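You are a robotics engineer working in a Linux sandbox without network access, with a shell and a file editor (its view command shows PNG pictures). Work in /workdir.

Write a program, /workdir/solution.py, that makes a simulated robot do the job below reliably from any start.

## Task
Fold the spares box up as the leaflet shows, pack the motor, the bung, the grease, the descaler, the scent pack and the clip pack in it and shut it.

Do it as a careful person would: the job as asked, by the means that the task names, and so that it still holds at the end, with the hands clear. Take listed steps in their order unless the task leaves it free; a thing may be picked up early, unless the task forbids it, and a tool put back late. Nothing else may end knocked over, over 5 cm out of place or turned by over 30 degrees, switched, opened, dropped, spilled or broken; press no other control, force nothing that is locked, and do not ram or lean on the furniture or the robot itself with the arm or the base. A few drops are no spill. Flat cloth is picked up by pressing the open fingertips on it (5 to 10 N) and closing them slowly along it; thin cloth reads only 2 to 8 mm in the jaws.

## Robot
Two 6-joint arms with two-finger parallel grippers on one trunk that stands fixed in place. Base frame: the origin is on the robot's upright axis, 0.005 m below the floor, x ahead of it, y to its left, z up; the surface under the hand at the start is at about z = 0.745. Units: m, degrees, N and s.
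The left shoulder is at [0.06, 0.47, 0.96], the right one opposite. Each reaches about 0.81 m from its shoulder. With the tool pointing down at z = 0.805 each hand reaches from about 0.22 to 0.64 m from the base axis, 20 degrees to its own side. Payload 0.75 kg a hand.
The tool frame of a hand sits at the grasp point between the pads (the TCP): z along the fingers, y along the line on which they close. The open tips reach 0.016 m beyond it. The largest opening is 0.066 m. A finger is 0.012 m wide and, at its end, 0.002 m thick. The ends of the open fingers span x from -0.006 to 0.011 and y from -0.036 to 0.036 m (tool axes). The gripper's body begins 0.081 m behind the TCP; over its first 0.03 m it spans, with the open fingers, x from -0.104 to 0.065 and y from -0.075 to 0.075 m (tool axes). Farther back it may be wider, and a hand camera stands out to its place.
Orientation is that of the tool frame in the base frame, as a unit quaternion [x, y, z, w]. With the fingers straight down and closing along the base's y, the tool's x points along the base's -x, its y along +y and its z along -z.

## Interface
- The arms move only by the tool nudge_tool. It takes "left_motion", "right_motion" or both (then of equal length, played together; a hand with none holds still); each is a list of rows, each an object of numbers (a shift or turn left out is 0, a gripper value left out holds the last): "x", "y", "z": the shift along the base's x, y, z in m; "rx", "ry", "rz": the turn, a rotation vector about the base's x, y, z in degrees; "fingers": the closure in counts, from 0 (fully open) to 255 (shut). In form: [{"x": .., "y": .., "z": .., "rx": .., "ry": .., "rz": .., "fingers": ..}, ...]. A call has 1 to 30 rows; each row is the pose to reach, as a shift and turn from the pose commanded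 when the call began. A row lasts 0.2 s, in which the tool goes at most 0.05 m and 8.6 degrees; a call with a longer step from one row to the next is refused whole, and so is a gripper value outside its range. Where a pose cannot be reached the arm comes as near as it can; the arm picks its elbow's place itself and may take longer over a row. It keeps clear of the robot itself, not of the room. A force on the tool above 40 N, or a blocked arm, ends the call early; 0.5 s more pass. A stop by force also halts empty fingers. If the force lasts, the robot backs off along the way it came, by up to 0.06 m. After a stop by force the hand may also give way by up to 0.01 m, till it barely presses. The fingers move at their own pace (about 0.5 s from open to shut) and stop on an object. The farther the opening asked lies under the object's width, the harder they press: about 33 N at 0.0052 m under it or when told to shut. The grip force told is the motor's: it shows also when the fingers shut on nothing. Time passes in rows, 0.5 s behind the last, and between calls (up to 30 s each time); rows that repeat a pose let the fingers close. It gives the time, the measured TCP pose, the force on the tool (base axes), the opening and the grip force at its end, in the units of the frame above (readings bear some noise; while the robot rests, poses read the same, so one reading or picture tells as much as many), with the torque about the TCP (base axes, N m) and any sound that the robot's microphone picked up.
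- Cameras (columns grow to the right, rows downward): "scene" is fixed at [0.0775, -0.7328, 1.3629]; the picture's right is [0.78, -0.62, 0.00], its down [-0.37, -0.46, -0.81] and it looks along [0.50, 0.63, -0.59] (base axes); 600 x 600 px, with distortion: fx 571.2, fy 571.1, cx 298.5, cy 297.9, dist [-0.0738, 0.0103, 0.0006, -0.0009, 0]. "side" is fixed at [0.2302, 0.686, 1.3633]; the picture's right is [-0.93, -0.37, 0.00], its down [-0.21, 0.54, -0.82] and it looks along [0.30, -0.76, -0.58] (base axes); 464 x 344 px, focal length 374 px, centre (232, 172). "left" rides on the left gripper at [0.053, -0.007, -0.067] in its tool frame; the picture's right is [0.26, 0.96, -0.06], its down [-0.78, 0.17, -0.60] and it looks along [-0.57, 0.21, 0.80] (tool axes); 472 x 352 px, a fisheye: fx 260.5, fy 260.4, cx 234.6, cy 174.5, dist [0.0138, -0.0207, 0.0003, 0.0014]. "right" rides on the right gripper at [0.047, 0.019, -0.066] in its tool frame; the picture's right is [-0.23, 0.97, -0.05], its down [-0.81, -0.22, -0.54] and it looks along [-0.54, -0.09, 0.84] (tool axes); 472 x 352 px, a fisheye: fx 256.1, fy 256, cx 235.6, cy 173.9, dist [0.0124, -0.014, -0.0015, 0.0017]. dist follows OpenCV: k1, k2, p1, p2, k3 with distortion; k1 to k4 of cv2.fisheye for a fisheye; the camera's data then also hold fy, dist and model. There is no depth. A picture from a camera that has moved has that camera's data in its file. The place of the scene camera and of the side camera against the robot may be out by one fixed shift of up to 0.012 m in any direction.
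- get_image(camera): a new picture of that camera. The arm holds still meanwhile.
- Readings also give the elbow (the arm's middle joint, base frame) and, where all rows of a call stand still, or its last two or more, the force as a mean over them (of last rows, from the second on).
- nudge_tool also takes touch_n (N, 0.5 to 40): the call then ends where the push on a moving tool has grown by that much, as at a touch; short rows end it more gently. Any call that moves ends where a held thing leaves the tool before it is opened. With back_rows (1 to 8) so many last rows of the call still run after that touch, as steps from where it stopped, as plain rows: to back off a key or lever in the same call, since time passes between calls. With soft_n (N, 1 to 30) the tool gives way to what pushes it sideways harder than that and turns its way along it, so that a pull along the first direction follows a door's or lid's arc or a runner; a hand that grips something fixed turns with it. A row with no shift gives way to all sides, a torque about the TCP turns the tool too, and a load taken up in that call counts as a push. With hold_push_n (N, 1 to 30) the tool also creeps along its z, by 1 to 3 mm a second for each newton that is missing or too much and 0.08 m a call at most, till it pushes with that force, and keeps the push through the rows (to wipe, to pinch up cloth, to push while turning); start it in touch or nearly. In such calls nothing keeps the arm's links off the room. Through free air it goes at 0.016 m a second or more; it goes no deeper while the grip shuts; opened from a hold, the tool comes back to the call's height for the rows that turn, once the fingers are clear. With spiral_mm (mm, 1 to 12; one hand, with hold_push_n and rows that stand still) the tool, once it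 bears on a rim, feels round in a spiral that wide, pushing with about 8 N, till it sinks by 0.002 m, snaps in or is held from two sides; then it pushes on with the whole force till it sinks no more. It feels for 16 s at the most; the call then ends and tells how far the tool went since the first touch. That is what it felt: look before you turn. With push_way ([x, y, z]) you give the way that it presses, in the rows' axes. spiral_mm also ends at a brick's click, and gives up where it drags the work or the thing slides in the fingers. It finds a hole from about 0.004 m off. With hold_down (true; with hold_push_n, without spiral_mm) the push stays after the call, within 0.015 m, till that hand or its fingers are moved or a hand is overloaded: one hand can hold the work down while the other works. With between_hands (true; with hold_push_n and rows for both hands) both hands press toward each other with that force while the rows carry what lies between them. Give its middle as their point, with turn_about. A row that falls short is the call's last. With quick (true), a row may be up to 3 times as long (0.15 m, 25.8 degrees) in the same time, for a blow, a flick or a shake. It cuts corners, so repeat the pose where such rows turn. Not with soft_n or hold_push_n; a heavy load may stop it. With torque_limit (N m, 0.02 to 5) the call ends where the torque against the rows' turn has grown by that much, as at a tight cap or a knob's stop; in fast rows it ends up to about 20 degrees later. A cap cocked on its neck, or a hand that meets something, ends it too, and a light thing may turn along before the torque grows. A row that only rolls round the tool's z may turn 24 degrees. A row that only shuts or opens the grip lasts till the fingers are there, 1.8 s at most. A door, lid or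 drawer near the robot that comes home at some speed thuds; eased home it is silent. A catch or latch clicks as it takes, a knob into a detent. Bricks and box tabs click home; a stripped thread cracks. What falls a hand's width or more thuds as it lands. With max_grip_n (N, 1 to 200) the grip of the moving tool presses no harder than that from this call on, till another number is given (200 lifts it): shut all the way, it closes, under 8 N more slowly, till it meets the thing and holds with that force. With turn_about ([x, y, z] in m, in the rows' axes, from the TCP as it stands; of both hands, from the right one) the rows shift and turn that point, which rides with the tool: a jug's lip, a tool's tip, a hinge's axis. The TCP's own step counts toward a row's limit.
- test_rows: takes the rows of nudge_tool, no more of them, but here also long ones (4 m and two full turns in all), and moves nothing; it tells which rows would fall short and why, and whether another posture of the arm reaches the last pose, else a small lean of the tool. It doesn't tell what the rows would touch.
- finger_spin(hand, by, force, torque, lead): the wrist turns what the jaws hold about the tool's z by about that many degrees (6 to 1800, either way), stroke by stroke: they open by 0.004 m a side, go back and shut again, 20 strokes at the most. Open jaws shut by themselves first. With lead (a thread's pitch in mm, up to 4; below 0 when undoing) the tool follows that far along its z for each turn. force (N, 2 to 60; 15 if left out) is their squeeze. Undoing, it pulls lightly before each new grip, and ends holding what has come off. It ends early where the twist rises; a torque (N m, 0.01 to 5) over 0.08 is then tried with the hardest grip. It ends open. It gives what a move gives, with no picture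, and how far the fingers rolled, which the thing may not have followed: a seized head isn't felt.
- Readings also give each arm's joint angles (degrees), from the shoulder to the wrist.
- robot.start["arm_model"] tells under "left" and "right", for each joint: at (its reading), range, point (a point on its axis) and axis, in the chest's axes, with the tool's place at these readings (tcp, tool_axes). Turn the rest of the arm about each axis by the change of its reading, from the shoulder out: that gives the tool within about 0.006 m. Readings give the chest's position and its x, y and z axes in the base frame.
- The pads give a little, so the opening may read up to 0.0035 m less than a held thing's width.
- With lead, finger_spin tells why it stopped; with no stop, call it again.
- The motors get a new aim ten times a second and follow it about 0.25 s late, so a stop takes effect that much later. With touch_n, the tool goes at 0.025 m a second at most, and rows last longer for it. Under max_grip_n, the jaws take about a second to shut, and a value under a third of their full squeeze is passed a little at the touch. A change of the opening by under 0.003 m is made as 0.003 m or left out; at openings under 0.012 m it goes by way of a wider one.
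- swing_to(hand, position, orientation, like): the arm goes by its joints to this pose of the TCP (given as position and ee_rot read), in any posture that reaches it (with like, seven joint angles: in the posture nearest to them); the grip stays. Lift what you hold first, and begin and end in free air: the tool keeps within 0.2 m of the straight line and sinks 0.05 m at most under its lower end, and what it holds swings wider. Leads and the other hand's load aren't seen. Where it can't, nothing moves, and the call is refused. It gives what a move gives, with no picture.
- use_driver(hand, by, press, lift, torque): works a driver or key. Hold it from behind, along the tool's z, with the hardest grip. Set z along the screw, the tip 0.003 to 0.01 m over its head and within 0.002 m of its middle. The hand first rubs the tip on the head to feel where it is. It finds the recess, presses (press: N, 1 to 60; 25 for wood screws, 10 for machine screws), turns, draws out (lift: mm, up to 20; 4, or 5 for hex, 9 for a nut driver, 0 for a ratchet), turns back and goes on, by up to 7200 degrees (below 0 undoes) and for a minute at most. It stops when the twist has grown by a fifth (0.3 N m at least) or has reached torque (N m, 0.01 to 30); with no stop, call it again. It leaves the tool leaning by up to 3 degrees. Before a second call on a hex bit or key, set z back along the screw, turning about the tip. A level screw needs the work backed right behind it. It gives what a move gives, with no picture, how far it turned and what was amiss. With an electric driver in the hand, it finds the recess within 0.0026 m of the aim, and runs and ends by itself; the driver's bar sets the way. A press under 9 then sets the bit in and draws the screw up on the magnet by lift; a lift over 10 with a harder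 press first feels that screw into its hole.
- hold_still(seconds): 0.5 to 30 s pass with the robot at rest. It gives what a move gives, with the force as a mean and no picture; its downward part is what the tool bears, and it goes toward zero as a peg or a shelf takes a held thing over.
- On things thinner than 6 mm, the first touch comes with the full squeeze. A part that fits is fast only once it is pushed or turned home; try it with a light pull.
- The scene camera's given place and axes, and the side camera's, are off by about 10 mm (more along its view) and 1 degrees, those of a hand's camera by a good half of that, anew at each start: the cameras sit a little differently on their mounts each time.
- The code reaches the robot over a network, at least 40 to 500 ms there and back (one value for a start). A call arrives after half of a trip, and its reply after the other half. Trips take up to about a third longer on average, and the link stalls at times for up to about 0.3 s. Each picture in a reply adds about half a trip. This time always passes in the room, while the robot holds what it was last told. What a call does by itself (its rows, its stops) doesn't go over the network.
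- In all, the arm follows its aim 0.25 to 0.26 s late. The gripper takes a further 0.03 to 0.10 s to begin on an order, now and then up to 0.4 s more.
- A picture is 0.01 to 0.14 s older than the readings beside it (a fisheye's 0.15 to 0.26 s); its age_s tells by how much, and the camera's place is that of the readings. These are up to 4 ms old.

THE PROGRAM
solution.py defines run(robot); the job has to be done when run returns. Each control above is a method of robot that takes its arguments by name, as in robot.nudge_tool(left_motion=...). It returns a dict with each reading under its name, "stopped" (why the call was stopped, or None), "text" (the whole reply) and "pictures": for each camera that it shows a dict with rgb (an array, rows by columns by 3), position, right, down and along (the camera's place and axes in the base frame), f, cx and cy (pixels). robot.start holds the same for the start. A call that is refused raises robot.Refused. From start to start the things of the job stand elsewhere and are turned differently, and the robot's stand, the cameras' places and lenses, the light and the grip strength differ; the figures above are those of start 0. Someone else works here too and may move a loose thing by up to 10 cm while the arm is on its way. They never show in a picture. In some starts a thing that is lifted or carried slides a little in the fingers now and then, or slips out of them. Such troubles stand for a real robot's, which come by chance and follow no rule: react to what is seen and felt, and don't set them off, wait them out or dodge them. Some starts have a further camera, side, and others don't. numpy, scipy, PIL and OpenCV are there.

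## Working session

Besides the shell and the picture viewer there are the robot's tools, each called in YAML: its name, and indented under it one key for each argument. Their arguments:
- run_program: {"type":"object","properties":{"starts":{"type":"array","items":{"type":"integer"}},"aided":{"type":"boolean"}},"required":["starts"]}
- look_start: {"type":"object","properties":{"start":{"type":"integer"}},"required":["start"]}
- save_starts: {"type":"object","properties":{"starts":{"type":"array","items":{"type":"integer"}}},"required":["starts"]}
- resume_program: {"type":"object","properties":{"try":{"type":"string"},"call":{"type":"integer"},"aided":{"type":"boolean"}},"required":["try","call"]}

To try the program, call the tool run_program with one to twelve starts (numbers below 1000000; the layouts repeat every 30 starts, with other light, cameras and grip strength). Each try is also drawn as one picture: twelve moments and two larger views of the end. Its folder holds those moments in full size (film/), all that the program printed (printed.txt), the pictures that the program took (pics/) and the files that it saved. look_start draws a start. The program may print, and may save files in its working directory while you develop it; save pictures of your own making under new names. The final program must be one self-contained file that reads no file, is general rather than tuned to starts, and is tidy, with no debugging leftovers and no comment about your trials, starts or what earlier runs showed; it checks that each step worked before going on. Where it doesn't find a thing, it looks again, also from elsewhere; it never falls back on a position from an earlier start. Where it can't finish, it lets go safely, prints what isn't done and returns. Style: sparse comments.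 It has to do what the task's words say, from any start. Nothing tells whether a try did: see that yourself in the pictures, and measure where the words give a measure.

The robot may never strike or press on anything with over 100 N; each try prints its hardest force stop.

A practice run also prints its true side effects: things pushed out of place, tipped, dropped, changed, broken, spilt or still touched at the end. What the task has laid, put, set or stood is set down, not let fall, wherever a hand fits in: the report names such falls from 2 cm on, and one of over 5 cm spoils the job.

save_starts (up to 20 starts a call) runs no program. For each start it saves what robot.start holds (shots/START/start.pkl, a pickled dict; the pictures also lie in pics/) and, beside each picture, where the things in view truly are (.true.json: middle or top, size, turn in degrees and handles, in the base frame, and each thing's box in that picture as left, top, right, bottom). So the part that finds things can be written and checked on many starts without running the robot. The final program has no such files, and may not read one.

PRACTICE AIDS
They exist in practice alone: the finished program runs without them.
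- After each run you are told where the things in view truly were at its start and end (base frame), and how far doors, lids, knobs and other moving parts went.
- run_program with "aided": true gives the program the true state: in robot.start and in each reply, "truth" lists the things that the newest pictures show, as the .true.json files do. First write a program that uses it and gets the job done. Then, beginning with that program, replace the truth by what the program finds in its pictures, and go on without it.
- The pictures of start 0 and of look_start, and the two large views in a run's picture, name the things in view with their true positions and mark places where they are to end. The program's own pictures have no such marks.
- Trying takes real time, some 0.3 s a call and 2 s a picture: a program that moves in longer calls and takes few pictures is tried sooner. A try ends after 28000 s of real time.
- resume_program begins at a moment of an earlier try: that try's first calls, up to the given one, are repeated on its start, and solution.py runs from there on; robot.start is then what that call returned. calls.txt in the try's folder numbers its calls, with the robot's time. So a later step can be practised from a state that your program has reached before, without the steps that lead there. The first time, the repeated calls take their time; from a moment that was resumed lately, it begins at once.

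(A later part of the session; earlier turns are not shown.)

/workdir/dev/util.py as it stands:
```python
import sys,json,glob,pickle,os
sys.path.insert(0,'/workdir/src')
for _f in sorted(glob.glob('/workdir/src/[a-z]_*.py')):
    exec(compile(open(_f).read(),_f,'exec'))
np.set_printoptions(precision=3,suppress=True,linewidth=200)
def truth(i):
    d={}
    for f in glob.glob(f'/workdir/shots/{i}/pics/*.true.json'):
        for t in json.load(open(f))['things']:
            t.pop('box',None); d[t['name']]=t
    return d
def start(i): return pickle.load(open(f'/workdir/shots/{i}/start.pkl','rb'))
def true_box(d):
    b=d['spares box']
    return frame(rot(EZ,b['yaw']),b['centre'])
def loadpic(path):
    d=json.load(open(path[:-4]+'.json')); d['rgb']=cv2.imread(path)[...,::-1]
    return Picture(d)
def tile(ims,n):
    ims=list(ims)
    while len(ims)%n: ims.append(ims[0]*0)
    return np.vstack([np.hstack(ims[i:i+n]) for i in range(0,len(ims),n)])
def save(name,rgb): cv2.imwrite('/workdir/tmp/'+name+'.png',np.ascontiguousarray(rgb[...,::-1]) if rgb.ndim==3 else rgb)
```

```bash
cd /workdir && cat src/k_pack.py src/l_shift.py
```

```text
CELLS = {"motor": (0, 38), "bung": (54, 34), "grease": (-54, 34),
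         "descaler": (0, -30), "scent pack": (51, -30), "clip pack": (-51, -30)}
PACKING_FLOOR = Grid((-0.078, -0.066), (0.079, 0.071), 3 * MM)
PAD = np.array([3, 0, 9]) * MM
GENTLE_GRIP = 10
WORK_ROOM = 0.075


def off_blank(box, points):
    """How far points lie from the flat blank, seen from above."""
    points = apply(inv(box), points) * [1, 1, 0]
    return np.min([block_distance(points, *slab) for slab in SLABS.values()], 0)


class Packer(Folder):
    """Picks the loose things up and sets them down."""

    def off_work(self, points):
        """How far points lie from the blank's working places and from the hand's way in under the front ears."""
        ways = apply(self.first_place, [(-0.115, -0.225, 0), (0.115, -0.225, 0)])
        return np.min([off_blank(self.place, points), off_blank(self.first_place, points),
                       *(np.linalg.norm(points - way, axis=-1) for way in ways)], 0)

    def grips(self, arm, thing, rough):
        """Tool poses in the thing's frame with which the arm can take it, and their merits."""
        yaws = np.arange(0, 360, 15)
        if not thing.rounded:
            yaws = np.add.outer([0, 180], [0, -12, 12, -24, 24] if rough else [0]).ravel()
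            yaws = np.r_[yaws, [90, 270] * bool(thing.size[0] < (0.057 if rough else 0.05))]
        R = pointing(*np.transpose([(yaw, tilt, roll) for yaw in yaws for tilt in range(0, 66, 8) for roll in (0, 180)]))
        R = np.concatenate([R @ turned(0, np.radians(lean)) for lean in [0, -8, 8] + [-16, 16, -24, 24] * rough])
        grips = placed(R, PAD, EZ * max(thing.size[2] - 9 * MM, (17 if thing.name == "bung" else 11) * MM))
        grips = grips[posture_margin(*arm.solve(thing.pose @ grips)) > 0]
        askew = 0 if thing.rounded else np.minimum(2, 3 * abs(grips[:, 0, 1]))
        return grips, -0.5 * (1 + grips[:, 2, 2]) - 4 * abs(grips[:, 2, 1]) - askew

    def plan_carry(self, arm, thing, places, merits, packs):
        """A grip on the thing and the best of the places to set it down."""
        grips, quality = self.grips(arm, thing, rough=not packs)
        g, k = np.indices((len(grips), len(places))).reshape(2, -1)
        wide, ajar = MAX_OPENING, thing.size[1] + 3 * MM
        take, leave = thing.pose @ grips[g], np.array(places)[k] @ grips[g]
        paths = np.stack([take @ shift(-0.045 * EZ), take, leave, shift(0.06 * EZ) @ leave], 1)
        merit = np.array(merits)[k] + quality[g]
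        self.scene.things.remove(thing)
        i, score = self.choose(arm, paths, merit, [wide, wide, ajar, ajar], None, ("table", "bottom"), 0, self.beside(arm))
        self.scene.things.append(thing)
        return i is not None and Stroke(arm, paths[i], wide, score, thing=thing, grip=grips[g[i]], packs=packs)

    def free_places(self, thing):
        """A few places in the box for a thing, near its own cell or else on a low pack, and their merits."""
        scene, floor = self.scene, PACKING_FLOOR.xy.reshape(-1, 2)
        places = flat(*np.tile(floor, (2, 1)).T, HALF_CARD * MM, np.repeat([90, 0], len(floor)))
        rim = footprint(thing.size, thing.rounded)
        rim = apply(places, np.insert(np.linspace(rim, np.roll(rim, 1, 0), 2 if thing.rounded else 5).reshape(-1, 2), 2, 5 * MM, 1))
        room = scene.gaps(apply(scene.box, rim), np.zeros(1), only=[t for t in scene.things if t.packed]).min(1)
        merits = 60 * np.minimum(room - 0.012, 0) - 40 * np.linalg.norm(places[:, :2, 3] - np.multiply(CELLS[thing.name], MM), axis=1)
        merits -= places[:, 0, 0] + 100 * ((room < 4 * MM) | ((rim[..., :2] < floor[0]) | (rim[..., :2] > floor[-1])).any((1, 2)))
        options = [(t.pose @ shift(t.size[2] * EZ), -4) for t in scene.things
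                   if t.packed and not t.rounded and t.pose[2, 3] + t.size[2] + thing.size[2] < scene.table + 0.048]
        while merits.max() > -50 and len(options) < 6:
            best = places[merits.argmax()]
            options.append((scene.box @ best, merits.max()))
            merits[apart(places, best)[0] < 0.002 + 0.003 * len(options)] = -100
        return options

    def plan_packing(self, arm, thing):
        options = [(place @ flat(0, 0, 0, yaw), merit) for place, merit in self.free_places(thing)
                   for yaw in range(0, 360, 15 if thing.rounded else 180)]
        return options and self.plan_carry(arm, thing, *zip(*options), packs=True)

    def plan_staging(self, arm, thing):
        """Bring a thing to a free place in easy reach."""
        spots = np.array([(x, SIDE[arm.hand] * y, self.scene.table) for x in np.arange(0.3, 0.62, 0.015)
                          for y in np.arange(0.22, 0.62, 0.015)])
        room = np.min([self.scene.gaps(spots + EZ * 0.01, np.zeros(1), ignored=("table", thing)),
                       self.off_work(spots) - 0.02, TABLE_GRID.read(self.scene.inland, spots) + 0.02], 0)
        merits = 20 * np.minimum(room, 0.08) - 3 * abs(np.linalg.norm((spots - arm.shoulder)[:, :2], axis=1) - 0.43)
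        spot = spots[np.argmax(merits - np.linalg.norm(spots - thing.pose[:3, 3], axis=1))]
        turns = np.arange(0, 360, 15)
        return self.plan_carry(arm, thing, flat(*spot, bearing(arm, spot) + turns), -abs(np.sin(np.radians(turns))), packs=False)

    def carry(self, stroke):
        arm, thing = stroke.arm, stroke.thing
        before, take, leave, above = stroke.poses
        self.begin(stroke, exact=True)
        thing.doubted = not thing.doubted and not self.still_there(arm, thing)
        if thing.doubted:
            raise Trouble("the %s is not where it was" % thing.name)
        self.follow(arm, [take])
        self.fingers(arm, 0, max_grip_n=GENTLE_GRIP)
        if arm.opening < 0.014:
            self.follow(arm, [take, before], opening=MAX_OPENING)
            raise Trouble("the jaws missed the " + thing.name)
        self.scene.things.remove(thing)
        arm.load = thing.balls()
        arm.load[:, :3] = apply(inv(stroke.grip), arm.load[:, :3])
        self.carried = stroke
        self.follow(arm, [shift(0.03 * EZ) @ take], step=0.015)
        self.travel(arm, above if stroke.packs else shift(0.03 * EZ) @ leave, exact=True, near=stroke.route[-1])
        self.set_down(leave)
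        thing.packed = stroke.packs

    def set_down(self, pose):
        arm, thing = self.carried.arm, self.carried.thing
        self.follow(arm, [shift(0.01 * EZ) @ pose, shift(0.004 * EZ) @ pose, pose], step=0.014)
        if arm.opening < 0.012:
            raise Trouble("the %s has left the jaws" % thing.name)
        self.fingers(arm, min(MAX_OPENING, arm.opening + 7 * MM), max_grip_n=GENTLE_GRIP)
        arm.load, thing.pose, self.carried = NO_LOAD, pose @ inv(self.carried.grip), None
        self.scene.things.append(thing)
        self.follow(arm, [shift(0.06 * EZ) @ pose], step=0.015)
        self.fingers(arm, arm.asked, max_grip_n=200)

    def end_carry(self):
        """Put the carried thing back, or note where it left the jaws."""
        stroke, arm = self.carried, self.carried.arm
        self.wait(1)
        if arm.opening > 0.012:
            self.travel(arm, shift(0.03 * EZ) @ stroke.poses[1], near=stroke.route[1])
            return self.set_down(stroke.poses[1])
        stroke.thing.pose = flat(*arm.tool()[:2, 3], self.scene.table, 0)
        self.scene.things.append(stroke.thing)
        arm.load, self.carried = NO_LOAD, None
        self.fingers(arm, 0.03, max_grip_n=200)

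    def examine(self, thing):
        """The arm on the thing's side, after a close look at the thing."""
        arm = self.arms["left" if thing.pose[1, 3] > 0 else "right"]
        self.let_go(arm)
        self.withdraw(self.other(arm))
        if not self.check_thing(arm, thing):
            self.scene.things.remove(thing)
            raise Trouble("the %s is not where it was" % thing.name)
        return arm

    def set_aside(self, thing):
        self.carry(needed(self.plan_staging(self.examine(thing), thing)))
        thing.staged = True

    def pack(self, thing):
        arm = self.examine(thing)
        stroke = self.plan_packing(arm, thing)
        inside = (abs(apply(inv(self.scene.box), thing.pose[:3, 3])[:2]) < [0.075, 0.062]).all()
        if inside and (not stroke or self.tries["pack", thing] > 3):
            thing.packed = True
            return
        if not inside and (not stroke or stroke.score < -2.6 and not thing.staged):
            stroke, thing.staged = self.plan_staging(arm, thing) or stroke, True
        self.carry(needed(stroke))
FRICTION_RADIUS = 0.155
# x, y (mm) and the direction into the card (degrees) of places on the blank's edge that a fingertip can push
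PUSH_SPOTS = [(0, -188.3, 90), (50, -191.4, 90), (87.5, -170, 177), (116, -137.5, 90), (141.2, -98, 180), (143, -50, 180),
              (143, 10, 180), (143, 62, 180), (141.2, 98, 180), (130, 205, 180), (130, 245, 180), (112, 269.6, -112),
              (76, 307, -165), (55, 328.8, -90), (0, 328.8, -90)]


def _pushes(steps=4):
    """For each push: the fingertip's frame on the blank, its travel, and the blank's motion step by step."""
    spots = sorted({(s * x, y, (90 + s * (way - 90)) % 360) for x, y, way in PUSH_SPOTS for s in (-1, 1)})
    pushes = []
    for (x, y, way), askew in ((spot, askew) for spot in spots for askew in (0, -18, 18)):
        contact, force = flat(x * MM, y * MM, 0, way), rot(EZ, way + askew)[:, 0]
        lever = contact[:3, 3] - MASS_CENTRE
        spin = np.cross(lever, force)[2] / FRICTION_RADIUS ** 2 + 1e-3
        pivot = MASS_CENTRE + np.cross(EZ, force) / spin
        for travel in np.array([10, 18, 28, 42, 60, 85, 115, 150]) * MM:
            turn = np.degrees(travel / np.linalg.norm(contact[:3, 3] - pivot)) * np.sign(spin)
            pushes.append((contact, travel + abs(askew) * MM, [hinge(pivot, EZ, a) for a in np.linspace(0, turn, steps + 1)]))
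    return map(np.array, zip(*pushes))


PUSH_CONTACTS, PUSH_EFFORTS, PUSH_MOTIONS = _pushes()


def misplacement(box, place):
    """Below 1 where the blank lies well enough."""
    turn = (heading(box) - heading(place) + 180) % 360 - 180
    return np.sqrt((((box - place)[..., :2, 3] / [0.014, 0.025]) ** 2).sum(-1) + (turn / 4.5) ** 2)


def first_push(box, place, footing, room, barred):
    """The first of a few pushes that bring the blank to its place; footing and room are maps for fingertip and card."""
    rim = np.vstack([OUTLINE[0][::8], MASS_CENTRE])
    boxes, costs, firsts, best = box[None], np.zeros(1), None, (3 * misplacement(box, place), None)
    for _ in range(5):
        starts = apply(boxes, apply(PUSH_CONTACTS, -0.012 * EX))
        i, k = np.nonzero(TABLE_GRID.read(footing, starts) & (~barred if firsts is None else True))
        after, cost = boxes[i] @ PUSH_MOTIONS[k, -1], costs[i] + 1 + PUSH_EFFORTS[k] / 0.2
        order = np.argsort(cost + 0.5 * misplacement(after, place))[:12000]
        paths = boxes[i[order], None] @ PUSH_MOTIONS[k[order], 1:]
        fine = TABLE_GRID.read(footing, (paths @ PUSH_CONTACTS[k[order], None])[..., :3, 3]).all(1)
        rooms = TABLE_GRID.read(room, apply(paths[:, 1::2], rim))
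        order = order[fine & rooms[..., :-1, 0].all((1, 2)) & rooms[..., -1, 1].all(1)]
        if not len(order):
            break
        cells = np.round(np.column_stack([after[order, :2, 3] / 0.008, heading(after[order]) / 2]))
        order = order[np.sort(np.unique(cells, axis=0, return_index=True)[1])[:400]]
        boxes, costs, firsts = after[order], cost[order], k[order] if firsts is None else firsts[i[order]]
        totals = costs + 3 * misplacement(boxes, place)
        best = min(best, (totals.min(), firsts[totals.argmin()]), key=lambda b: b[0])
    return best[1]


class Shifter(Packer):
    """Pushes the flat blank to where both hands can work on it."""

    def choose_place(self):
        """The hands' roles, the working place, and a first place with table under the near ear's end."""
        self.near = -1 if self.scene.box[0, 0] > 0 else 1
        self.fore = self.arms["right" if self.near < 0 else "left"]
        self.aft = self.other(self.fore)
        places = flat(np.arange(0.4, 0.48, 0.005), 0, self.scene.box[2, 3], 90 + 90 * self.near)
        supports = np.array([(0.08, -0.13, 0), (0.08, 0.08, 0), (0.06, 0.25, 0), (0.125, -0.15, 0)]) * [self.near, 1, 1]
        depths = np.minimum(TABLE_GRID.read(self.scene.inland, apply(places, supports)), 0.015)
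        self.place, self.first_place = places[depths[:, :3].min(1).argmax()], places[depths.min(1).argmax()]

    def plan_push(self, arm, contacts):
        """The shut fingertips come down beside the blank and slide along the table."""
        frames = np.concatenate([contacts[0] @ shift([(-0.012, 0, 0.015), (-0.012, 0, 0)]), contacts]) @ shift(-HALF_CARD * MM * EZ)
        R = self.reachable(arm, contacts[2, :3, 3])
        R = R[R[:, 2, 2] < -0.55]
        corners, edges = finger_edges(0, 0)
        points = np.vstack([corners, corners + 5 * MM * edges]) @ R.transpose(0, 2, 1) @ contacts[2, :3, :3]
        heights = points[..., 2] - points[..., 2].min(1, keepdims=True)
        lead = np.where(heights < 1.5 * MM, points[..., 0], -1).max(1)
        overhang = ((points[..., 0] - lead[:, None]) / (heights + 0.1 * MM)).max(1)
        offsets = np.column_stack([lead, points[:, :4, 1].mean(1), points[..., 2].min(1)]) @ contacts[2, :3, :3].T
        paths = frame(R[:, None], frames[:, :3, 3] - offsets[:, None])
        i, score = self.choose(arm, paths, -3 * overhang ** 2 - 1 - R[:, 2, 2], 0, None, ("table", *PANELS))
        return i is not None and Stroke(arm, paths[i], 0, score)

    def push_blank(self):
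        scene, barred = self.scene, np.zeros(len(PUSH_EFFORTS), bool)
        points = TABLE_GRID.points(scene.table + 0.008)
        gaps = scene.gaps(points, np.zeros(1), only=[*scene.blocks, *scene.things])
        span = np.min([np.linalg.norm(TABLE_GRID.xy - arm.shoulder[:2], axis=-1) for arm in self.arms.values()], 0)
        footing = (scene.inland > 0.008) & (points[..., 0] > STAND_FRONT + 0.05) & (gaps > 0.022) & (span < 0.73)
        room = np.dstack([gaps > 0.012, scene.inland > 0.05])
        for _ in range(12):
            k = first_push(scene.box, self.first_place, footing, room, barred)
            if k is None:
                break
            strokes = [self.plan_push(arm, scene.box @ PUSH_MOTIONS[k] @ PUSH_CONTACTS[k]) for arm in self.arms.values()]
            stroke = max(filter(None, strokes), key=lambda s: s.score, default=None)
            if stroke and stroke.score > -2.5:
                return self.push(stroke, PUSH_MOTIONS[k, -1])
            barred |= apart(PUSH_CONTACTS, PUSH_CONTACTS[k])[0] < MM
        self.set_aside(min(scene.things, key=lambda t: off_blank(scene.box, t.pose[:3, 3]) + t.staged))

    def push(self, stroke, motion):
        """The fingertips slide on the table, or just over it where friction would wedge them in."""
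        arm, poses = stroke.arm, stroke.poses[1:]
        self.park(self.other(arm))
        self.approach(stroke)
        self.follow(arm, poses[:1], step=0.005, rest=0)
        self.lean(arm, -2.5 * EZ)
        ways, rise = unit(np.diff(poses[:, :3, 3], axis=0)), arm.yielding(EZ)
        wedging = (ways @ rise).max() / rise[2]
        level, lift, press = (arm.tool() - poses[0])[2, 3], 0.7 * MM * (wedging > 0.45), 2 * (wedging <= 0.45)
        count = int(apart(poses[0], poses[-1])[0] / (0.015 if wedging > 0.15 else 0.04)) + 1
        for done in np.linspace(0, len(ways) - 1e-6, count + 1)[1:]:
            goal, way = between(*poses[int(done):][:2], done % 1), ways[int(done)]
            self.follow(arm, [shift(EZ * (level + lift)) @ goal], (0.5 + press / 2) * way - press * EZ, step=0.007)
            for _ in range(3):
                if arm.force @ way < -12 and arm.force[2] > 10:
                    level, lift, press = (arm.tool() - goal)[2, 3], lift + MM, 0
                    self.follow(arm, [shift(EZ * (lift + MM)) @ arm.tool(), shift(EZ * (level + lift)) @ goal], step=0.005)
            lift -= max(0, (arm.tool() - goal)[2, 3] - level - 1.2 * MM)
        self.follow(arm, [shift(0.02 * EZ - 0.008 * ways[-1]) @ arm.tool()], rest=0)
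        self.scene.box = self.scene.box @ motion
        self.inspect(arm)
```

```bash
cd /workdir && cat src/i_track.py; cat dev/trace.py dev/x.py dev/build.sh
```

```text
FOLDS = [name for name in PANELS if name not in ("bottom", "rim")]
WIDE_SEARCH = 0.11


def _faces():
    """The planes that bound each panel as a convex slab, and the panel of each."""
    planes = []
    for k, (_, _, _, outline) in enumerate(PANELS.values()):
        hull = cv2.convexHull(np.float32(outline))[:, 0]
        normals = unit(np.roll(hull, -1, 0) - hull)[:, ::-1] * [1, -1]
        planes += [(*n, 0, -n @ p, k) for n, p in zip(normals, hull)] + [(0, 0, s, -HALF_CARD * MM, k) for s in (-1, 1)]
    return np.array(planes)[:, :4], np.array(planes)[:, 4].astype(int)


def _lines(step=7 * MM):
    """Points along the panels' edges on both faces: place, direction, panel, and whether the edge is a cut."""
    lines = []
    for k, (_, _, _, outline) in enumerate(PANELS.values()):
        for a, b in zip(outline, np.roll(outline, -1, 0)):
            count, way = round(np.linalg.norm(b - a) / step), unit(b - a)
            for p in np.linspace(a, b, 2 * count + 1)[1::2]:
                out = way[::-1] * [MM, -MM]
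                cut = not any(within(other[3], p + 0.3 * out) for other in PANELS.values())
                lines += [((*p - (not cut) * HALF_CARD * out, HALF_CARD * MM), (*way, 0), k, cut),
                          ((*p, -HALF_CARD * MM), (*way, 0), k, cut)]
    return map(np.array, zip(*lines))


FACE_PLANES, FACE_PANELS = _faces()
LINE_POINTS, LINE_WAYS, LINE_PANELS, LINE_CUT = _lines()


def line_points(frames, chosen=slice(None), along=0):
    T = frames[LINE_PANELS[chosen]]
    return np.einsum("nij,nj->ni", T[:, :3, :3], LINE_POINTS[chosen] + along * LINE_WAYS[chosen]) + T[:, :3, 3]


def first_hit(frames, eye, points):
    """At what share of the way from the eye to each point the card is met."""
    planes = np.einsum("ni,nij->nj", FACE_PLANES, inv(frames)[FACE_PANELS])
    slopes = np.float32(planes[:, :3]) @ np.float32(points - eye).T + np.float32(1e-12)
    shares, starts = np.float32(-planes @ np.append(eye, 1))[:, None] / slopes, np.unique(FACE_PANELS, return_index=True)[1][1:]
    entry = np.array([part.max(0) for part in np.split(np.where(slopes < 0, shares, 0), starts)])
    leave = np.array([part.min(0) for part in np.split(np.where(slopes > 0, shares, 99), starts)])
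    return np.where(entry < leave, entry, np.inf).min(0)


class Sight:
    """What one picture shows of the card."""

    def __init__(self, picture, scene):
        self.picture, self.eye, arm = picture, picture.pose[:3, 3], picture.arm
        card = np.clip((picture.tint[..., 0] - arm.table[0]) / (arm.card[0] - arm.table[0]), 0, 1.1)
        rays = picture.rays(np.dstack(np.indices(card.shape)[::-1])) @ picture.pose[:3, :3].T
        clear = (picture.clear > 0) & ~behind_stand(self.eye, rays)
        for thing in scene.things:
            if apply(inv(picture.pose), thing.pose[:3, 3])[2] > 0.05 and not thing.packed:
                clear &= ~grown(thing_mask(picture, thing), 4)
        self.layers = np.dstack([card, np.log(blur(picture.rgb.mean(2), 0.6) + 15), clear]).astype(np.float32)
        ground = self.eye + rays * (self.eye[2] - scene.table) / np.maximum(-rays[..., 2:], 0.01)
        bare = (TABLE_GRID.read(scene.inland, ground) > 0) & (scene.gaps(ground, np.zeros(1), only=scene.blocks) > 0)
        exposed = (picture.rgb.max(2) < 252) & (blur(picture.rgb.max(2), 2) > 14)
        self.votes = (np.clip((card - 0.65) / 0.25, -1, np.where(bare, 1, 0.3)) * clear * exposed).astype(np.float32)

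    def edges(self, frames):
        """The line points that the card does not hide, a way across each, and 1 where that leads off the box."""
        points = line_points(frames)
        chosen = np.flatnonzero(first_hit(frames, self.eye, points) > 0.996)
        points = points[chosen]
        across = unit(np.cross(line_points(frames, chosen, MM) - points, points - self.eye))
        beside = points + across * np.array([0.8, 4, -0.8, -4])[:, None, None] * MM
        free = np.isinf(first_hit(frames, self.eye, beside.reshape(-1, 3))).reshape(2, 2, -1).all(1)
        return chosen, across * np.where(free[1], -1, 1)[:, None], free.any(0)

    def match(self, frames, span):
        """Look for the box's edges within so many pixels of where they should be."""
        chosen, across, outer = self.edges(frames)
        points = line_points(frames, chosen)
        uv, normals = image_normals(self.picture, points, across, line_points(frames, chosen, 1) - points, None)
        offsets, along = np.arange(-span - 2.0, span + 3), np.arange(-3, 4, 2)[:, None, None] * normals[:, ::-1] * [1, -1]
        profiles = np.mean([sample(self.layers, (uv + side)[:, None] + normals[:, None] * offsets[:, None]) for side in along], 0)
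        steps = profiles[:, :-2] - profiles[:, 2:]
        contrast = abs(steps[..., 1]) / 0.1
        contrast = np.where(outer[:, None], np.maximum(steps[..., 0] / 0.25 + 0.4 * np.tanh(contrast / 2), 0), contrast)
        nearness = np.exp(-0.5 * (offsets[1:-1] / span) ** 2)
        moved, height = peaks(contrast * nearness, contrast > 0.15, offsets[1:-1])
        shown = profiles[..., 2].min(1) > 0.99
        return [v[shown] for v in (chosen, uv + normals * moved[:, None], normals, np.tanh(height), outer)]

    def rate(self, box, angles):
        frames = posed(box, angles)
        chosen, _, _, strength, outer = self.match(frames, 2)
        return (strength - 0.35) @ np.where(LINE_CUT[chosen] | outer, 1, 0.4) + self.votes[box_mask(self.picture, frames)].sum() / 40

    def rate_places(self, box, angles, places, width):
        """How well the card fills the box's outline, and no more, at each of the places."""
        frames = posed(box, angles)
        chosen, across, outer = self.edges(frames)
        points, across = line_points(frames, chosen)[outer][::2], across[outer][::2] * width
        points = apply(inv(box), np.vstack([points - across, points + across]))
        votes = sample(self.votes, self.picture.pixels(np.float32(apply(inv(self.picture.pose) @ places, points))))
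        inner, outer = np.split(votes, 2, 1)
        return (inner - outer - abs(inner + outer) / 2).sum(1)


def moved_box(box, x, y, degrees):
    return box @ shift(MASS_CENTRE) @ flat(x, y, 0, degrees) @ shift(-MASS_CENTRE)


def find_place(sights, box, angles, span):
    """The box's place within about that distance, from coarse to fine."""
    moves = np.indices((13, 13, 13)).reshape(3, -1).T / 6 - 1
    while span > 0.01:
        places = moved_box(box, *(moves * [span, span, 450 * span]).T)
        scores = sum(sight.rate_places(box, angles, places, max(span / 6, 3 * MM)) for sight in sights)
        box, span = places[np.argmax(scores - 4 * (moves ** 2).sum(1))], span / 3
    return box


def surprise(angles, expected):
    return sum(3 * np.log1p(((angles[name] - expected[name]) / 10) ** 2) for name in FOLDS)


def find_folds(sights, box, guess, expected, names):
    angles = dict(guess)
    for name in filter(FOLDS.count, names * min(len(names), 2)):
        def rated(angle):
            trial = {**angles, name: angle}
            return sum(s.rate(box, trial) for s in sights) - surprise(trial, expected)

        angle = max([angles[name], *range(-20 * (angles[PANELS[name][0]] > 45), 112, 5)], key=rated)
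        angles[name] = max(angle + np.arange(-3, 4, 1.5), key=rated)
    return angles


def fit_box(sights, box, angles, names):
    """Fit place and folds to the edges; gives them, and how much of the outline was found."""
    spread = np.r_[4 * MM, 4 * MM, 2, [10 if name in names else 3 * bool(angles[name]) for name in FOLDS],
                   [0.003] * 3 * len(sights)]

    def state(x):
        x = x * spread
        return moved_box(box, *x[:3]), {**angles, **{name: angles[name] + a for name, a in zip(FOLDS, x[3:])}}

    def frames(x):
        shape, turns = posed(*state(x)), (x * spread)[3 + len(FOLDS):].reshape(-1, 3)
        return [shift(s.eye) @ twist([0, 0, 0, *turn]) @ shift(-s.eye) @ shape for s, turn in zip(sights, turns)]

    def misses(x):
        return np.concatenate([((s.picture.project(line_points(F, chosen)) - uv) * normals).sum(1)
                               for s, F, (chosen, uv, normals, _, _) in zip(sights, frames(x), matches)])

    x, units = np.zeros(len(spread)), np.eye(len(spread))
    for span in (6, 4, 3, 3, 2):
        matches = [s.match(F, span) for s, F in zip(sights, frames(x))]
        chosen, _, _, strength, outer = map(np.concatenate, zip(*matches))
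        now, step = misses(x), 0 * x
        slopes = np.array([(misses(x + 0.01 * e) - now) / 0.01 for e in units]).T
        for _ in range(4):
            weights = strength * np.where(outer, 0.3, 0.1) / (1 + ((now + slopes @ step) / (span / 2.5)) ** 2)
            step = -np.linalg.solve(slopes.T * weights @ slopes + units, slopes.T * weights @ now + x)
        x = x + step
    return *state(x), (strength[outer] > 0.5).sum() / (outer.sum() + 5)


def read_box(sights, box, expected, names, span):
    """The best fit, whether the box has moved or not, and whether the named folds have stayed or sprung back."""
    fits = []
    for share in (1, 0.65, 0.3, 0) if names else (1,):
        guess = {**expected, **{name: share * expected[name] for name in names}}
        for place in [box] * (share > 0.5) + [find_place(sights, box, guess, span)]:
            fit = fit_box(sights, place, find_folds(sights, place, guess, expected, names), names)
            fits.append((sum(s.rate(*fit[:2]) for s in sights) - surprise(fit[1], expected), fit))
    return max(fits, key=lambda f: f[0])[1]


class Tracker(Finder):
    """Follows the box's place and folds in the hand cameras."""

    def view_box(self, arm, names, taken):
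        """A sight of the whole box that runs along the named panels and is unlike those already taken."""
        scene, named = self.scene, [k for k, name in enumerate(PANELS) if name in names or not names]
        frames = posed(scene.box, scene.angles)
        points = line_points(frames)
        wanted = [part[np.linspace(0, len(part) - 1, 40, dtype=int)] for part in (points[LINE_CUT], points[np.isin(LINE_PANELS, named)])]
        target = 0.6 * wanted[1].mean(0) + 0.4 * scene.box[:3, 3]

        def merit(ways):
            slant = bool(names) * ((ways @ frames[named, :3, 2].T) ** 2).mean(1)
            return -5 * ways[:, 2] - 4 * slant - sum(20 * np.maximum(ways @ unit(target - s.eye), 0.85) for s in taken)

        return Sight(self.develop(self.view(arm, target, 0.24 + 0.02 * len(taken), merit, np.vstack(wanted))), scene)

    def inspect(self, arm, *names, span=0.04):
        """Note the box's place and the named folds, with further looks as long as its outline is not well found."""
        scene, sights = self.scene, []
        for enough in (0.88, 0.8, 0.65):
            sights.append(self.view_box(arm, names, sights))
            box, angles, found = read_box(sights, scene.box, scene.angles, names, span)
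            if found > enough:
                scene.box = box
                return scene.angles.update(angles)
            span = WIDE_SEARCH
        raise Trouble("the box was not made out")

    def confirm(self, arm):
        scene = self.scene
        box, _, found = read_box([Sight(self.develop(self.look(arm)), scene)], scene.box, scene.angles, (), WIDE_SEARCH)
        if found > 0.7 and apart(box, scene.box)[0] > 0.01:
            scene.box = box
            raise Trouble("the box is not where it was")
NAMES = {'front wall': 'front', 'wall top': 'rim', 'inner wall': 'inner', 'back wall': 'back', 'lid': 'lid', 'lid flap': 'flap'}
for _w, _s in (('left', -1), ('right', 1)):
    NAMES.update({_w + ' side': ('side', _s), _w + ' front ear': ('front ear', _s), _w + ' back ear': ('back ear', _s), _w + ' lid wing': ('wing', _s)})
def brief(n): return n if isinstance(n, str) else {'side': 'S', 'front ear': 'FE', 'back ear': 'BE', 'wing': 'W'}[n[0]] + '+-'[n[1] < 0]
LOUD = []; NOTES = []; SHOWN = {}; STOP = []
_look = Rig.look
def _recorded_look(job, arm):
    seen = {}
    if job.robot.truth and {'inspect'} & {f.name for f in _tb.extract_stack()}:
        for c in {'scene', 'side'} & set(job.cameras):
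            job.robot.get_image(camera=c); seen.update(job.robot.fresh)
    p = _look(job, arm)
    job.robot.fresh = {**seen, **job.robot.fresh}
    n = job.robot.base + job.robot.n
    _register()
    _pk.dump(dict(picture=p, truth=job.robot.fresh, all=dict(job.robot.truth), scene=job.scene, arms=job.arms, G=getattr(job, 'G', None),
                  stack=[f.name for f in _tb.extract_stack()][-7:-1], names=getattr(job, 'inspecting', None)), open('look_%04d.pkl' % n, 'wb'))
    return p
Rig.look = _recorded_look
_inspect = Tracker.inspect
def _traced_inspect(job, arm, *names, **k):
    job.inspecting = names; return _inspect(job, arm, *names, **k)
Tracker.inspect = _traced_inspect
_begin = Folder.begin
def _traced_begin(job, s, exact=False):
    NOTES.append('%s%.1f' % (s.arm.hand[0].upper(), s.score)); _begin(job, s, exact)
Folder.begin = _traced_begin
def true_pose(job):
    b = job.robot.truth['spares box']; return flat(*b['centre'], b['yaw'])
class Halt(Exception): pass
_attempt = Job.attempt
def _traced_act(job, action, *args):
    n = job.robot.base + job.robot.n
    checkpoint(job, n, True)
    if action.__name__ in STOP or _time.time() > DEADLINE[0]: print('halt at', n); raise Halt
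    NOTES.clear()
    tag = '#%d %s %s' % (n, action.__name__, ' '.join('%.0f' % a if isinstance(a, (int, float)) else brief(getattr(a, 'name', getattr(a, 'hand', a))) for a in args))
    try:
        return _attempt(job, action, *args)
    finally:
        tr = job.robot.truth; out = []
        if tr and not hasattr(job, 'G') and job.place is not None: job.G = job.scene.box @ inv(true_pose(job))
        for k, name in NAMES.items():
            a, t = job.scene.angles[name], tr[k]['now'] if k in tr else job.scene.angles[name]
            if max(abs(a - SHOWN.get(name, (0, 0))[0]), abs(t - SHOWN.get(name, (0, 0))[1])) > 2.5:
                SHOWN[name] = a, t; out.append('%s=%.0f' % (brief(name), a) + ('(%.0f)' % t if abs(a - t) > 1.5 else ''))
        if job.scene.box is not None:
            B = job.scene.box; out.insert(0, '[%.0f %.0f %.0f]' % (*B[:2, 3] / MM, heading(B)))
            if hasattr(job, 'G') and 'spares box' in tr:
                D = inv(job.G @ true_pose(job)) @ B
                if np.linalg.norm(D[:2, 3]) > 2 * MM or abs(heading(D)) > 1.3: out.insert(1, 'ERR[%.0f %.0f %.0f]' % (*D[:2, 3] / MM, heading(D)))
        _print(tag, *NOTES, *out, file=open('trace.txt', 'a'))
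        if LOUD: print(tag, *NOTES, *out)
Job.attempt = _traced_act
_print = print
def print(*a, **k):
    if a and str(a[0]).startswith('While'): NOTES.append('!! ' + a[0].split(': ', 1)[1][:75] + ' !!')
    _print(*[x[:110] if isinstance(x, str) and x.startswith('While') else x for x in a], **k)
_read_box = read_box
def read_box(sights, *a):
    r = _read_box(sights, *a)
    if r[2] < 0.88: NOTES.append('f%.2f' % r[2])
    return r
DEADLINE = [1e18]
def go(robot, ck=None, stop=(), minutes=45, prepare=lambda job: None):
    LOUD[:] = [1] * bool(ck); STOP[:] = stop; DEADLINE[0] = _time.time() + minutes * 60
    if isinstance(ck, list):
        ck = min(ck, key=lambda c: sum(abs(a.q - joints_of(robot.start, h)).sum() for h, a in restore(Job, robot, c).arms.items()))
    job = restore(Job, robot, ck) if ck else Job(robot)
    job.cameras = getattr(job, 'cameras', list(robot.start['pictures']) if not ck else ['scene'])
    prepare(job)
    try:
        print('DONE' if job.work() else 'NOT DONE'); Job.attempt = _attempt; job.stand_back()
    except Halt: pass
    finally: print('end call', robot.base + robot.n, 'sim', job.reply['time_s'])
    return job
WATCH = []
_send = Rig.send
def _watched_send(job, aims, openings=None, **o):
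    _send(job, aims, openings, **o)
    st = [f.name for f in _tb.extract_stack()]
    if WATCH and any(w in st for w in WATCH) and 'travel' not in st and 'settle' not in st:
        job.robot.get_image(camera='scene'); out = []
        for k, name in NAMES.items():
            if k in job.robot.fresh and abs(job.robot.fresh[k]['now'] - SEEN.get(name, 0)) > 1:
                SEEN[name] = job.robot.fresh[k]['now']; out.append('%s=%.0f' % (brief(name), SEEN[name]))
        arm = next(iter(aims)); D = inv(job.scene.box) @ job.G @ true_pose(job)
        print('   ', job.robot.base + job.robot.n, arm.hand[0], st[-2], 'o%.0f g%.0f' % (arm.opening / MM, job.reply[arm.hand + '_gripper_force']), '[%.0f %.0f %.0f]' % (*D[:2, 3] / MM, heading(D)), *out)
SEEN = {}
Rig.send = _watched_send
def experiment(robot):
    go(robot, minutes=80)
#!/bin/bash
cd /workdir
for f in src/[a-z]_*.py; do cat $f; printf '\n\n'; done > solution.py
if [ -n "$1" ]; then cat dev/harness.py "$@" >> solution.py; else python3 - <<'P'
s=open('/workdir/solution.py').read().rstrip()+'\n'; open('/workdir/solution.py','w').write(s)
P
fi
python3 -m py_compile solution.py
```

```bash
cd /workdir && cat runs/068_start34/trace.txt | cut -c1-200; cat dev/off.py; cat dev/ed.py
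```

```text
#0 start  [482 2 6]
#65 set_aside clip pack R-0.1 [482 2 6]
#84 set_aside grease L-0.0 [482 2 6]
#102 set_aside scent pack L-2.1 [482 2 6]
#121 push_blank  R-0.6 [474 3 4]
#132 lift_side 1 L-0.8 R-0.2 [474 4 5] FE+=16
#153 lift_side 1 R-2.4 [475 4 5] S+=18 FE+=12
#170 lift_side -1 R-0.2 [475 6 6] FE-=13
#183 lift_side -1 L-0.8 R-0.7 [477 4 6] S-=23 FE-=6
#209 draw_side S- L-0.9 R-0.0 [477 3 6] S-=60
#227 crimp S- 156 L-1.4 [480 4 5] S-=80 FE-=-0
#241 drag_box  L-0.0 [441 0 0]
#251 crimp S- 156 L-1.2 [444 -0 1] S-=85 FE-=-7 BE-=-8
#261 draw_side S+ L-0.9 f0.85 R-2.2 [443 -2 0] S+=59
#281 crimp S+ 156 L-2.7 [440 -1 1] S+=76 FE+=9
#295 crimp S+ 156 L-1.6 [439 -3 1] S+=82 FE+=-3
#305 turn_ear FE+ L-0.8 R-0.2 [437 -4 1] S+=79 FE+=54
#316 crease_ear FE+ 154 R-1.5 [439 -4 1] S+=76 FE+=87
#326 turn_ear FE- R-0.1 [438 -3 1] FE-=53
#332 crease_ear FE- 154 R-0.1 [440 -2 1] S-=81 FE-=86
#341 turn_ear BE+ R-0.9 L-0.2 [440 -2 1] S+=79 BE+=54
#357 crease_ear BE+ 164 L-1.4 [439 -1 1] S+=75 BE+=91
#366 turn_ear BE- L-0.1 [441 -1 1] BE-=54
#372 crease_ear BE- 164 L-0.3 [440 -2 1] BE-=92 S+=78
#381 raise_front  L-0.4 R-0.8 [439 0 2] front=42 S-=89
#400 roll_front  !! there is no room for the hand !! [439 -0 2]
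#406 recover  [440 -1 2] inner=4 S-=86 FE-=89
#410 roll_front  !! there is no room for the hand !! [440 -1 2]
#413 recover  [440 -1 2]
#415 roll_front  !! there is no room for the hand !! [440 -1 2]
#418 recover  [440 -1 2]
#420 roll_front  !! there is no room for the hand !! [440 -1 2]
#423 recover  [440 -1 2]
#425 roll_front  !! there is no room for the hand !! [440 -1 2]
#428 recover  [440 -1 2] FE-=93
#430 roll_front  !! there is no room for the hand !! [440 -1 2]
#433 recover  [440 -1 2]
#435 roll_front  L-7.8 R-0.2 [442 -1 2] front=89 rim=80 inner=100 S-=89 FE-=89 S+=89
#459 lock_front 26 R-0.3 [441 -0 2] rim=90 inner=90
#473 raise_back  R-0.0 L-0.3 [444 -2 2] back=32
#493 pack motor R-0.2 [444 -2 2]
#516 pack bung L-0.4 [444 -2 2]
#537 pack grease L-0.3 [444 -2 2]
#553 pack descaler R-0.1 [444 -2 2]
#572 pack scent pack L-3.4 [444 -2 2]
#590 pack clip pack R-1.4 [444 -2 2]
#611 turn_panel W+ 125 L-1.3 f0.85 [440 -0 1] W+=57
#623 turn_panel W- 125 L-1.4 f0.84 [440 0 1] W-=56
#633 turn_panel flap 135 L-0.3 [444 0 2] back=16 flap=69
#644 crimp W+ 165 L-0.2 [442 -0 2] back=-1 W+=91
#653 crimp W- 165 L-0.0 [445 -3 2] W-=91
#663 lift_lid  L-1.3 [446 -3 2] front=91 back=11
#674 shut_lid  L-0.4 [440 -12 3] back=87 lid=93 flap=88
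exec(open('/workdir/dev/util.py').read())
for _f in ('harness','trace','why'): exec(open(f'/workdir/dev/{_f}.py').read())
np.set_printoptions(precision=1,suppress=True,linewidth=200)
class Fake: start=start(21); n=0
def load(ck): return restore(Job, Fake, ck)
def looks(run,first=0,last=99999):
    _register()
    return [dict(_pk.load(open(f,'rb')),n=int(f[-8:-4]),run=run) for f in sorted(glob.glob(f'/workdir/runs/{run}/look_*.pkl')) if first<=int(f[-8:-4])<=last]
def wire(im,p,box,angles,colour=(255,255,0),k=1):
    F=panel_frames(angles)
    for name,(_,_,_,o) in PANELS.items():
        rim=np.linspace(o,np.roll(o,-1,0),6,endpoint=False,axis=1).reshape(-1,2)
        uv=(p.project(apply(box@F[name],np.insert(rim,2,0,1)))+.5)*k-.5
        cv2.polylines(im,[np.round(uv*16).astype(np.int32)],True,colour,1,cv2.LINE_AA,4)
    return im
def sub(path, a, b, n=1):
    path='/workdir/'+path; s=open(path).read(); assert a in s, (path, a); open(path,'w').write(s.replace(a,b) if n==0 else s.replace(a,b,n))
def cut(path, a, b, new=''):
    path='/workdir/'+path; s=open(path).read(); i=s.index(a); j=s.index(b,i+1) if b else len(s); open(path,'w').write(s[:i]+new+s[j:]); return s[i:j]
```

```bash
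cd /workdir && cat src/f_plan.py
```

```text
FINGER_BALLS = np.array([
    (0, 1, 14, 1), (6, 1, 14, 1), (-1, 3, 7, 2.5), (7, 3, 7, 2.5), (-3, 4, -1, 3.5), (8, 4, -1, 3.5),
    (-6, 6, -10, 5), (9, 6, -10, 5), (-10, 9, -21, 6.5), (12, 9, -21, 6.5), (-14, 11, -33, 8), (15, 11, -33, 8),
    (-20, 14, -47, 9), (21, 14, -47, 9), (-10, 16, -63, 13), (10, 16, -63, 13)]) * MM
BODY_BALLS = np.array(
    [(x, y, -85, 16) for x in (-9, 9) for y in (-62, -37, -12, 12, 37, 62)]
    + [(52, -12, -78, 13), (52, 12, -78, 13), (32, 0, -82, 14), (-92, -10, -112, 20), (-92, 10, -112, 20),
       (-60, 0, -121, 18), (-15, 0, -115, 30), (0, 0, -155, 32), (0, 0, -200, 42)]) * MM
FOREARM_BALLS = np.linspace(0, 0.85, 6)
COMFORT = np.r_[np.tile(5 * MM - 0.08 * FINGER_BALLS[:, 2], 2), [12 * MM] * (len(BODY_BALLS) + len(FOREARM_BALLS))]
STAND_FRONT, STAND_TOP = 0.183, 0.86


def hand_balls(opening):
    finger = FINGER_BALLS + [0, opening / 2, 0, 0]
    return np.vstack([finger, finger * [1, -1, 1, 1], BODY_BALLS])


def finger_edges(finger, opening):
    """Tip corners and edge directions of the finger on the +y or -y side, or of both as one (0)."""
    flanks = [(finger, 0, 0.087), (finger, 2 * MM, 0.4)] if finger else [(-1, 2 * MM, 0.4), (1, 2 * MM, 0.4)]
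    corners = [(TIP[0] + x * 5 * MM, s * (opening / 2 + y), 16 * MM) for x in (-1, 1) for s, y, _ in flanks]
    return np.array(corners), np.array([(0.35 * x, s * slope, -1) for x in (-1, 1) for s, _, slope in flanks])


def arm_balls(arm, route, opening):
    """Centres (..., balls, 3) and radii of spheres that cover the hand and the forearm."""
    balls = hand_balls(opening)
    tool, points, _ = chain(arm.hand, np.asarray(route) + arm.errors[5:11])
    forearm = points[..., 2:3, :] + FOREARM_BALLS[:, None] * (points[..., 3:4, :] - points[..., 2:3, :])
    centres = np.concatenate([apply(tool, balls[:, :3]), forearm, apply(tool, arm.load[:, :3])], -2)
    return apply(arm.base(arm.errors), centres), np.r_[balls[:, 3], [0.04] * len(FOREARM_BALLS), arm.load[:, 3]]


def block_distance(points, low, high, rounded=False):
    d = np.maximum(low - points, points - high)
    if rounded:
        d[..., 0], d[..., 1] = np.hypot(points[..., 0], points[..., 1]) - high[0], -1
    outside = np.maximum(d, 0)
    return (np.sqrt(np.einsum("...i,...i", outside, outside))
            + np.minimum(np.maximum(np.maximum(d[..., 0], d[..., 1]), d[..., 2]), 0))


class Thing:
    """A block or a disc that stands on the origin of its pose."""

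    packed = staged = doubted = False

    def __init__(self, name, pose, size, rounded):
        self.name, self.pose, self.size, self.rounded = name, pose, np.array(size), rounded

    def block(self):
        return self.pose, self.size * [-0.5, -0.5, 0], self.size * [0.5, 0.5, 1], self.rounded

    def balls(self):
        radius = self.size.min() / 2
        return np.array([(*(self.size / 2 - radius) * [x, y, 0] + EZ * radius, radius)
                         for x in (-1, 0, 1) for y in (-1, 1)])


class Scene:
    """What is known of the table and the things on it."""

    def __init__(self):
        self.box = None
        self.angles = dict.fromkeys(PANELS, 0.0)
        self.table = NOMINAL_TABLE
        self.blocks = {"leaflet": (frame(rot(EY, 15), [0.58, 0, NOMINAL_TABLE]), [0, -0.5, 0], [0.3, 0.5, 0.32])}
        self.things = []
        self.inland = None

    def crease(self, name, angles=None):
        """Frame of a panel's crease: x out along the unfolded panel, y its inner normal, z the axis."""
        parent = panel_frames({**self.angles, **(angles or {})})[PANELS[name][0]]
        return self.box @ parent @ CREASES[name]

    def gaps(self, centres, radii, angles=None, touched=(), finger=0, ignored=(), only=None):
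        """Distance of each sphere from the nearest obstacle; the finger may meet what is touched."""
        blocks = {"table": (np.eye(4), [-9, -9, 0], [9, 9, self.table]),
                  "stand": (np.eye(4), [-1, -1, 0], [STAND_FRONT, 1, STAND_TOP]), **self.blocks}
        if self.box is not None:
            frames = panel_frames({**self.angles, **(angles or {})})
            blocks.update({name: (self.box @ frames[name], *SLABS[name]) for name in PANELS})
        exempt = np.zeros(len(radii))
        exempt[len(FINGER_BALLS) * (finger < 0):len(FINGER_BALLS) * (2 - (finger > 0))] = 1
        nearest = np.ones(centres.shape[:-1])
        blocks.update({thing: thing.block() for thing in self.things})
        for name in set(blocks if only is None else only) - set(ignored):
            pose, *shape = blocks[name]
            distance = block_distance(apply(inv(pose), centres.reshape(-1, 3)), *shape).reshape(nearest.shape)
            nearest = np.minimum(nearest, distance + exempt * (name in touched))
        return nearest - radii


def ball_gaps(centres, radii, others, other_radii):
    other_radii = np.broadcast_to(other_radii, others.shape[:-1]).ravel()
    others = others.reshape(-1, 3)
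    squares = (centres ** 2).sum(-1)[..., None] + (others ** 2).sum(-1) - 2 * centres @ others.T
    return (np.sqrt(np.maximum(squares, 0)) - other_radii).min(-1) - radii


def joint_line(arm, a, b, step=0.02, turn=5.5):
    if a[4] * b[4] < 0:
        # The wrist goes through its straight posture with the other joints at rest.
        across = np.tile(a + (b - a) * a[4] / (a[4] - b[4]), (4, 1))
        across[:, 4] = np.radians(np.linspace(-10, 10, 4)) * np.sign(b[4])
        return [*joint_line(arm, a, across[0]), *across[1:], *joint_line(arm, across[-1], b)]
    move = np.abs(b - a)
    count = int(np.ceil(max(np.degrees(move).max() / turn, apart(arm.tool(a), arm.tool(b))[0] / step, 1)))
    while True:
        line = np.linspace(a, b, count + 1)
        poses = chain(arm.hand, line)[0]
        excess = (np.transpose(apart(poses[:-1], poses[1:])) / [1.4 * step, 1.15 * turn]).max()
        if excess <= 1:
            return line[1:]
        count = int(np.ceil(count * excess))


class Mover(Rig):
    """Moves through free air that keep clear of the scene and of the other arm."""

    def __init__(self, robot):
        super().__init__(robot)
        self.scene = Scene()
        self.random = np.random.default_rng(0)

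    def beside(self, arm):
        """The room that the other arm takes."""
        other = self.other(arm)
        return arm_balls(other, other.q, other.opening)

    def clearance(self, arm, route, opening):
        balls = arm_balls(arm, route, opening)
        return np.minimum(self.scene.gaps(*balls), ball_gaps(*balls, *self.beside(arm)) - 8 * MM).min(-1)

    def reachable(self, arm, point):
        """The orientations with which the fingertips can be brought to a point."""
        return ORIENTATIONS[posture_margin(*arm.solve(frame(ORIENTATIONS, point - ORIENTATIONS @ TIP))) > -0.4]

    def choose(self, arm, paths, merit, opening, states=None, touched=(), finger=0, avoid=None, floor=-np.inf):
        """Index and score of the best of many paths (paths, steps, 4, 4); states are the folds at each step."""
        def bonus(margin):
            return np.where(margin > 0, -2 * (1 - np.minimum(margin, 1)) ** 2, -np.inf)

        q, spare = arm.solve(paths, arm.solve(paths[:, paths.shape[1] // 2])[0][:, None])
        scores = merit + bonus(posture_margin(q, spare).min(1)) - 0.1 * (q[..., 3] ** 2).max(1)
        order = np.argsort(-scores)
        best = None, floor
        for first in range(0, min(len(order), 4000), 100):
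            batch = order[first:first + 100]
            batch = batch[scores[batch] > best[1]]
            room = np.ones(len(batch))
            for k in range(paths.shape[1]):
                if len(batch):
                    balls = arm_balls(arm, q[batch, k], np.broadcast_to(opening, paths.shape[1])[k])
                    gaps = self.scene.gaps(*balls, states and states[k], touched, finger)
                    if avoid:
                        gaps = np.minimum(gaps, (ball_gaps(*balls, *avoid) - 12 * MM) * COMFORT / (25 * MM))
                    room = np.minimum(room, (gaps / COMFORT).min(1))
                    batch, room = (v[scores[batch] + bonus(room) > best[1]] for v in (batch, room))
            if len(batch):
                rated = scores[batch] + bonus(room)
                best = batch[rated.argmax()], rated.max()
        return best

    def _detours(self, arm, goal):
        def moved(q, up, back):
            T = arm.tool(q)
            wrist = T[:3, 3] - T[:3, 2] * WRIST - arm.shoulder
            shifted = wrist + EZ * up - unit(wrist * [1, 1, 0]) * back
            shifted *= min(1, 0.595 / np.linalg.norm(shifted))
            raised = arm.solve(frame(T[:3, :3], T[:3, 3] + shifted - wrist), q)[0]
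            return raised if posture_margin(raised, 1) > 0 else np.r_[raised[:3], q[3:]]

        yield []
        for up, back in ((0.03, 0), (0.07, 0), (0.07, 0.06), (0.12, 0.03), (0.12, 0.12), (0.2, 0.06), (0.2, 0.18)):
            yield [moved(goal, up, back)]
            yield [moved(arm.q, up, back)]
            yield [moved(arm.q, up, back), moved(goal, up, back)]
        for _ in range(150):
            ends = [moved(q, *self.random.uniform(0, [0.2, 0.15])) for q in (arm.q, goal)]
            for q in ends:
                q[0] += self.random.normal(0, 0.12)
            middle = moved(sum(ends) / 2, *self.random.uniform(0, [0.1, 0.15]))
            yield [ends[0], middle, ends[1]]

    def plan(self, arm, goal, opening, margin):
        ends = self.clearance(arm, [arm.q, goal], opening)
        places = [arm.tool(q)[:3, 3] for q in (arm.q, goal)]
        best = (-1, None)
        for vias in self._detours(arm, goal):
            if any(posture_margin(q, 1) < -0.3 for q in vias):
                continue
            stops = [arm.q] + vias + [goal]
            route = [q for a, b in zip(stops, stops[1:]) for q in joint_line(arm, a, b)]
            path = arm.tool(np.array(route))[:, :3, 3]
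            needed = np.min([np.full(len(route), margin)] + [gap - 3 * MM + 0.2 * np.linalg.norm(path - p, axis=1)
                                                             for gap, p in zip(ends, places)], 0)
            slack = (self.clearance(arm, route, opening) - needed).min()
            if slack > best[0]:
                best = slack, route
            if slack >= 0:
                break
        if best[0] < -0.01:
            raise Trouble("no clear way for the %s arm" % arm.hand)
        return best[1]

    def draw_back(self, arm):
        """Leave a cramped place upward or backward, whichever is freer."""
        T = arm.tool()
        paths = shift(np.multiply.outer([0.02, 0.035, 0.05], unit([EZ, EZ - T[:3, 2], -T[:3, 2]]))) @ T
        q, spare = arm.solve(paths, arm.q)
        scores = self.clearance(arm, q, arm.opening).sum(0) + np.minimum(posture_margin(q, spare).min(0), 0) + [0.01, 0, 0]
        self.follow(arm, [paths[-1, scores.argmax()]], rest=0)

    def travel(self, arm, T, opening=None, exact=False, near=None):
        goal, spare = arm.solve(T, near)
        if posture_margin(goal, spare) < -0.3:
            raise Trouble("a place is out of the %s arm's reach" % arm.hand)
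        opening = arm.asked if opening is None else opening
        if self.clearance(arm, [arm.q], max(opening, arm.opening))[0] < 2 * MM:
            self.draw_back(arm)
        for margin in (0.018, 0.04, 0.03):
            route = [arm.q] + self.plan(arm, goal, max(opening, arm.opening), margin)
            try:
                self.send({arm: arm.aims(route[1:] + route[-1:] * 2)}, None if opening == arm.asked else {arm: [opening]})
            except FellShort:
                continue
            if apart(arm.tool(), T)[0] < (0.01 if len(arm.lags) > 4 else 0.03):
                break
            arm.guess_told()
        else:
            raise Trouble("the %s arm did not get to its place" % arm.hand)
        if not len(arm.load):
            arm.learn_lag((route[-1] - route[max(0, len(route) - 4)]) * arm.way > np.radians(0.7))
        if exact:
            self.settle(arm, T)

    def park(self, arm):
        """Out of the other hand's way, with the camera toward the middle."""
        T = frame(pointing(-81 * SIDE[arm.hand], 25, 0), [0.35, SIDE[arm.hand] * 0.35, 0.99])
        if apart(arm.tool(), T)[0] > 0.02 or arm.asked < MAX_OPENING - MM:
            self.travel(arm, T, MAX_OPENING)
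```

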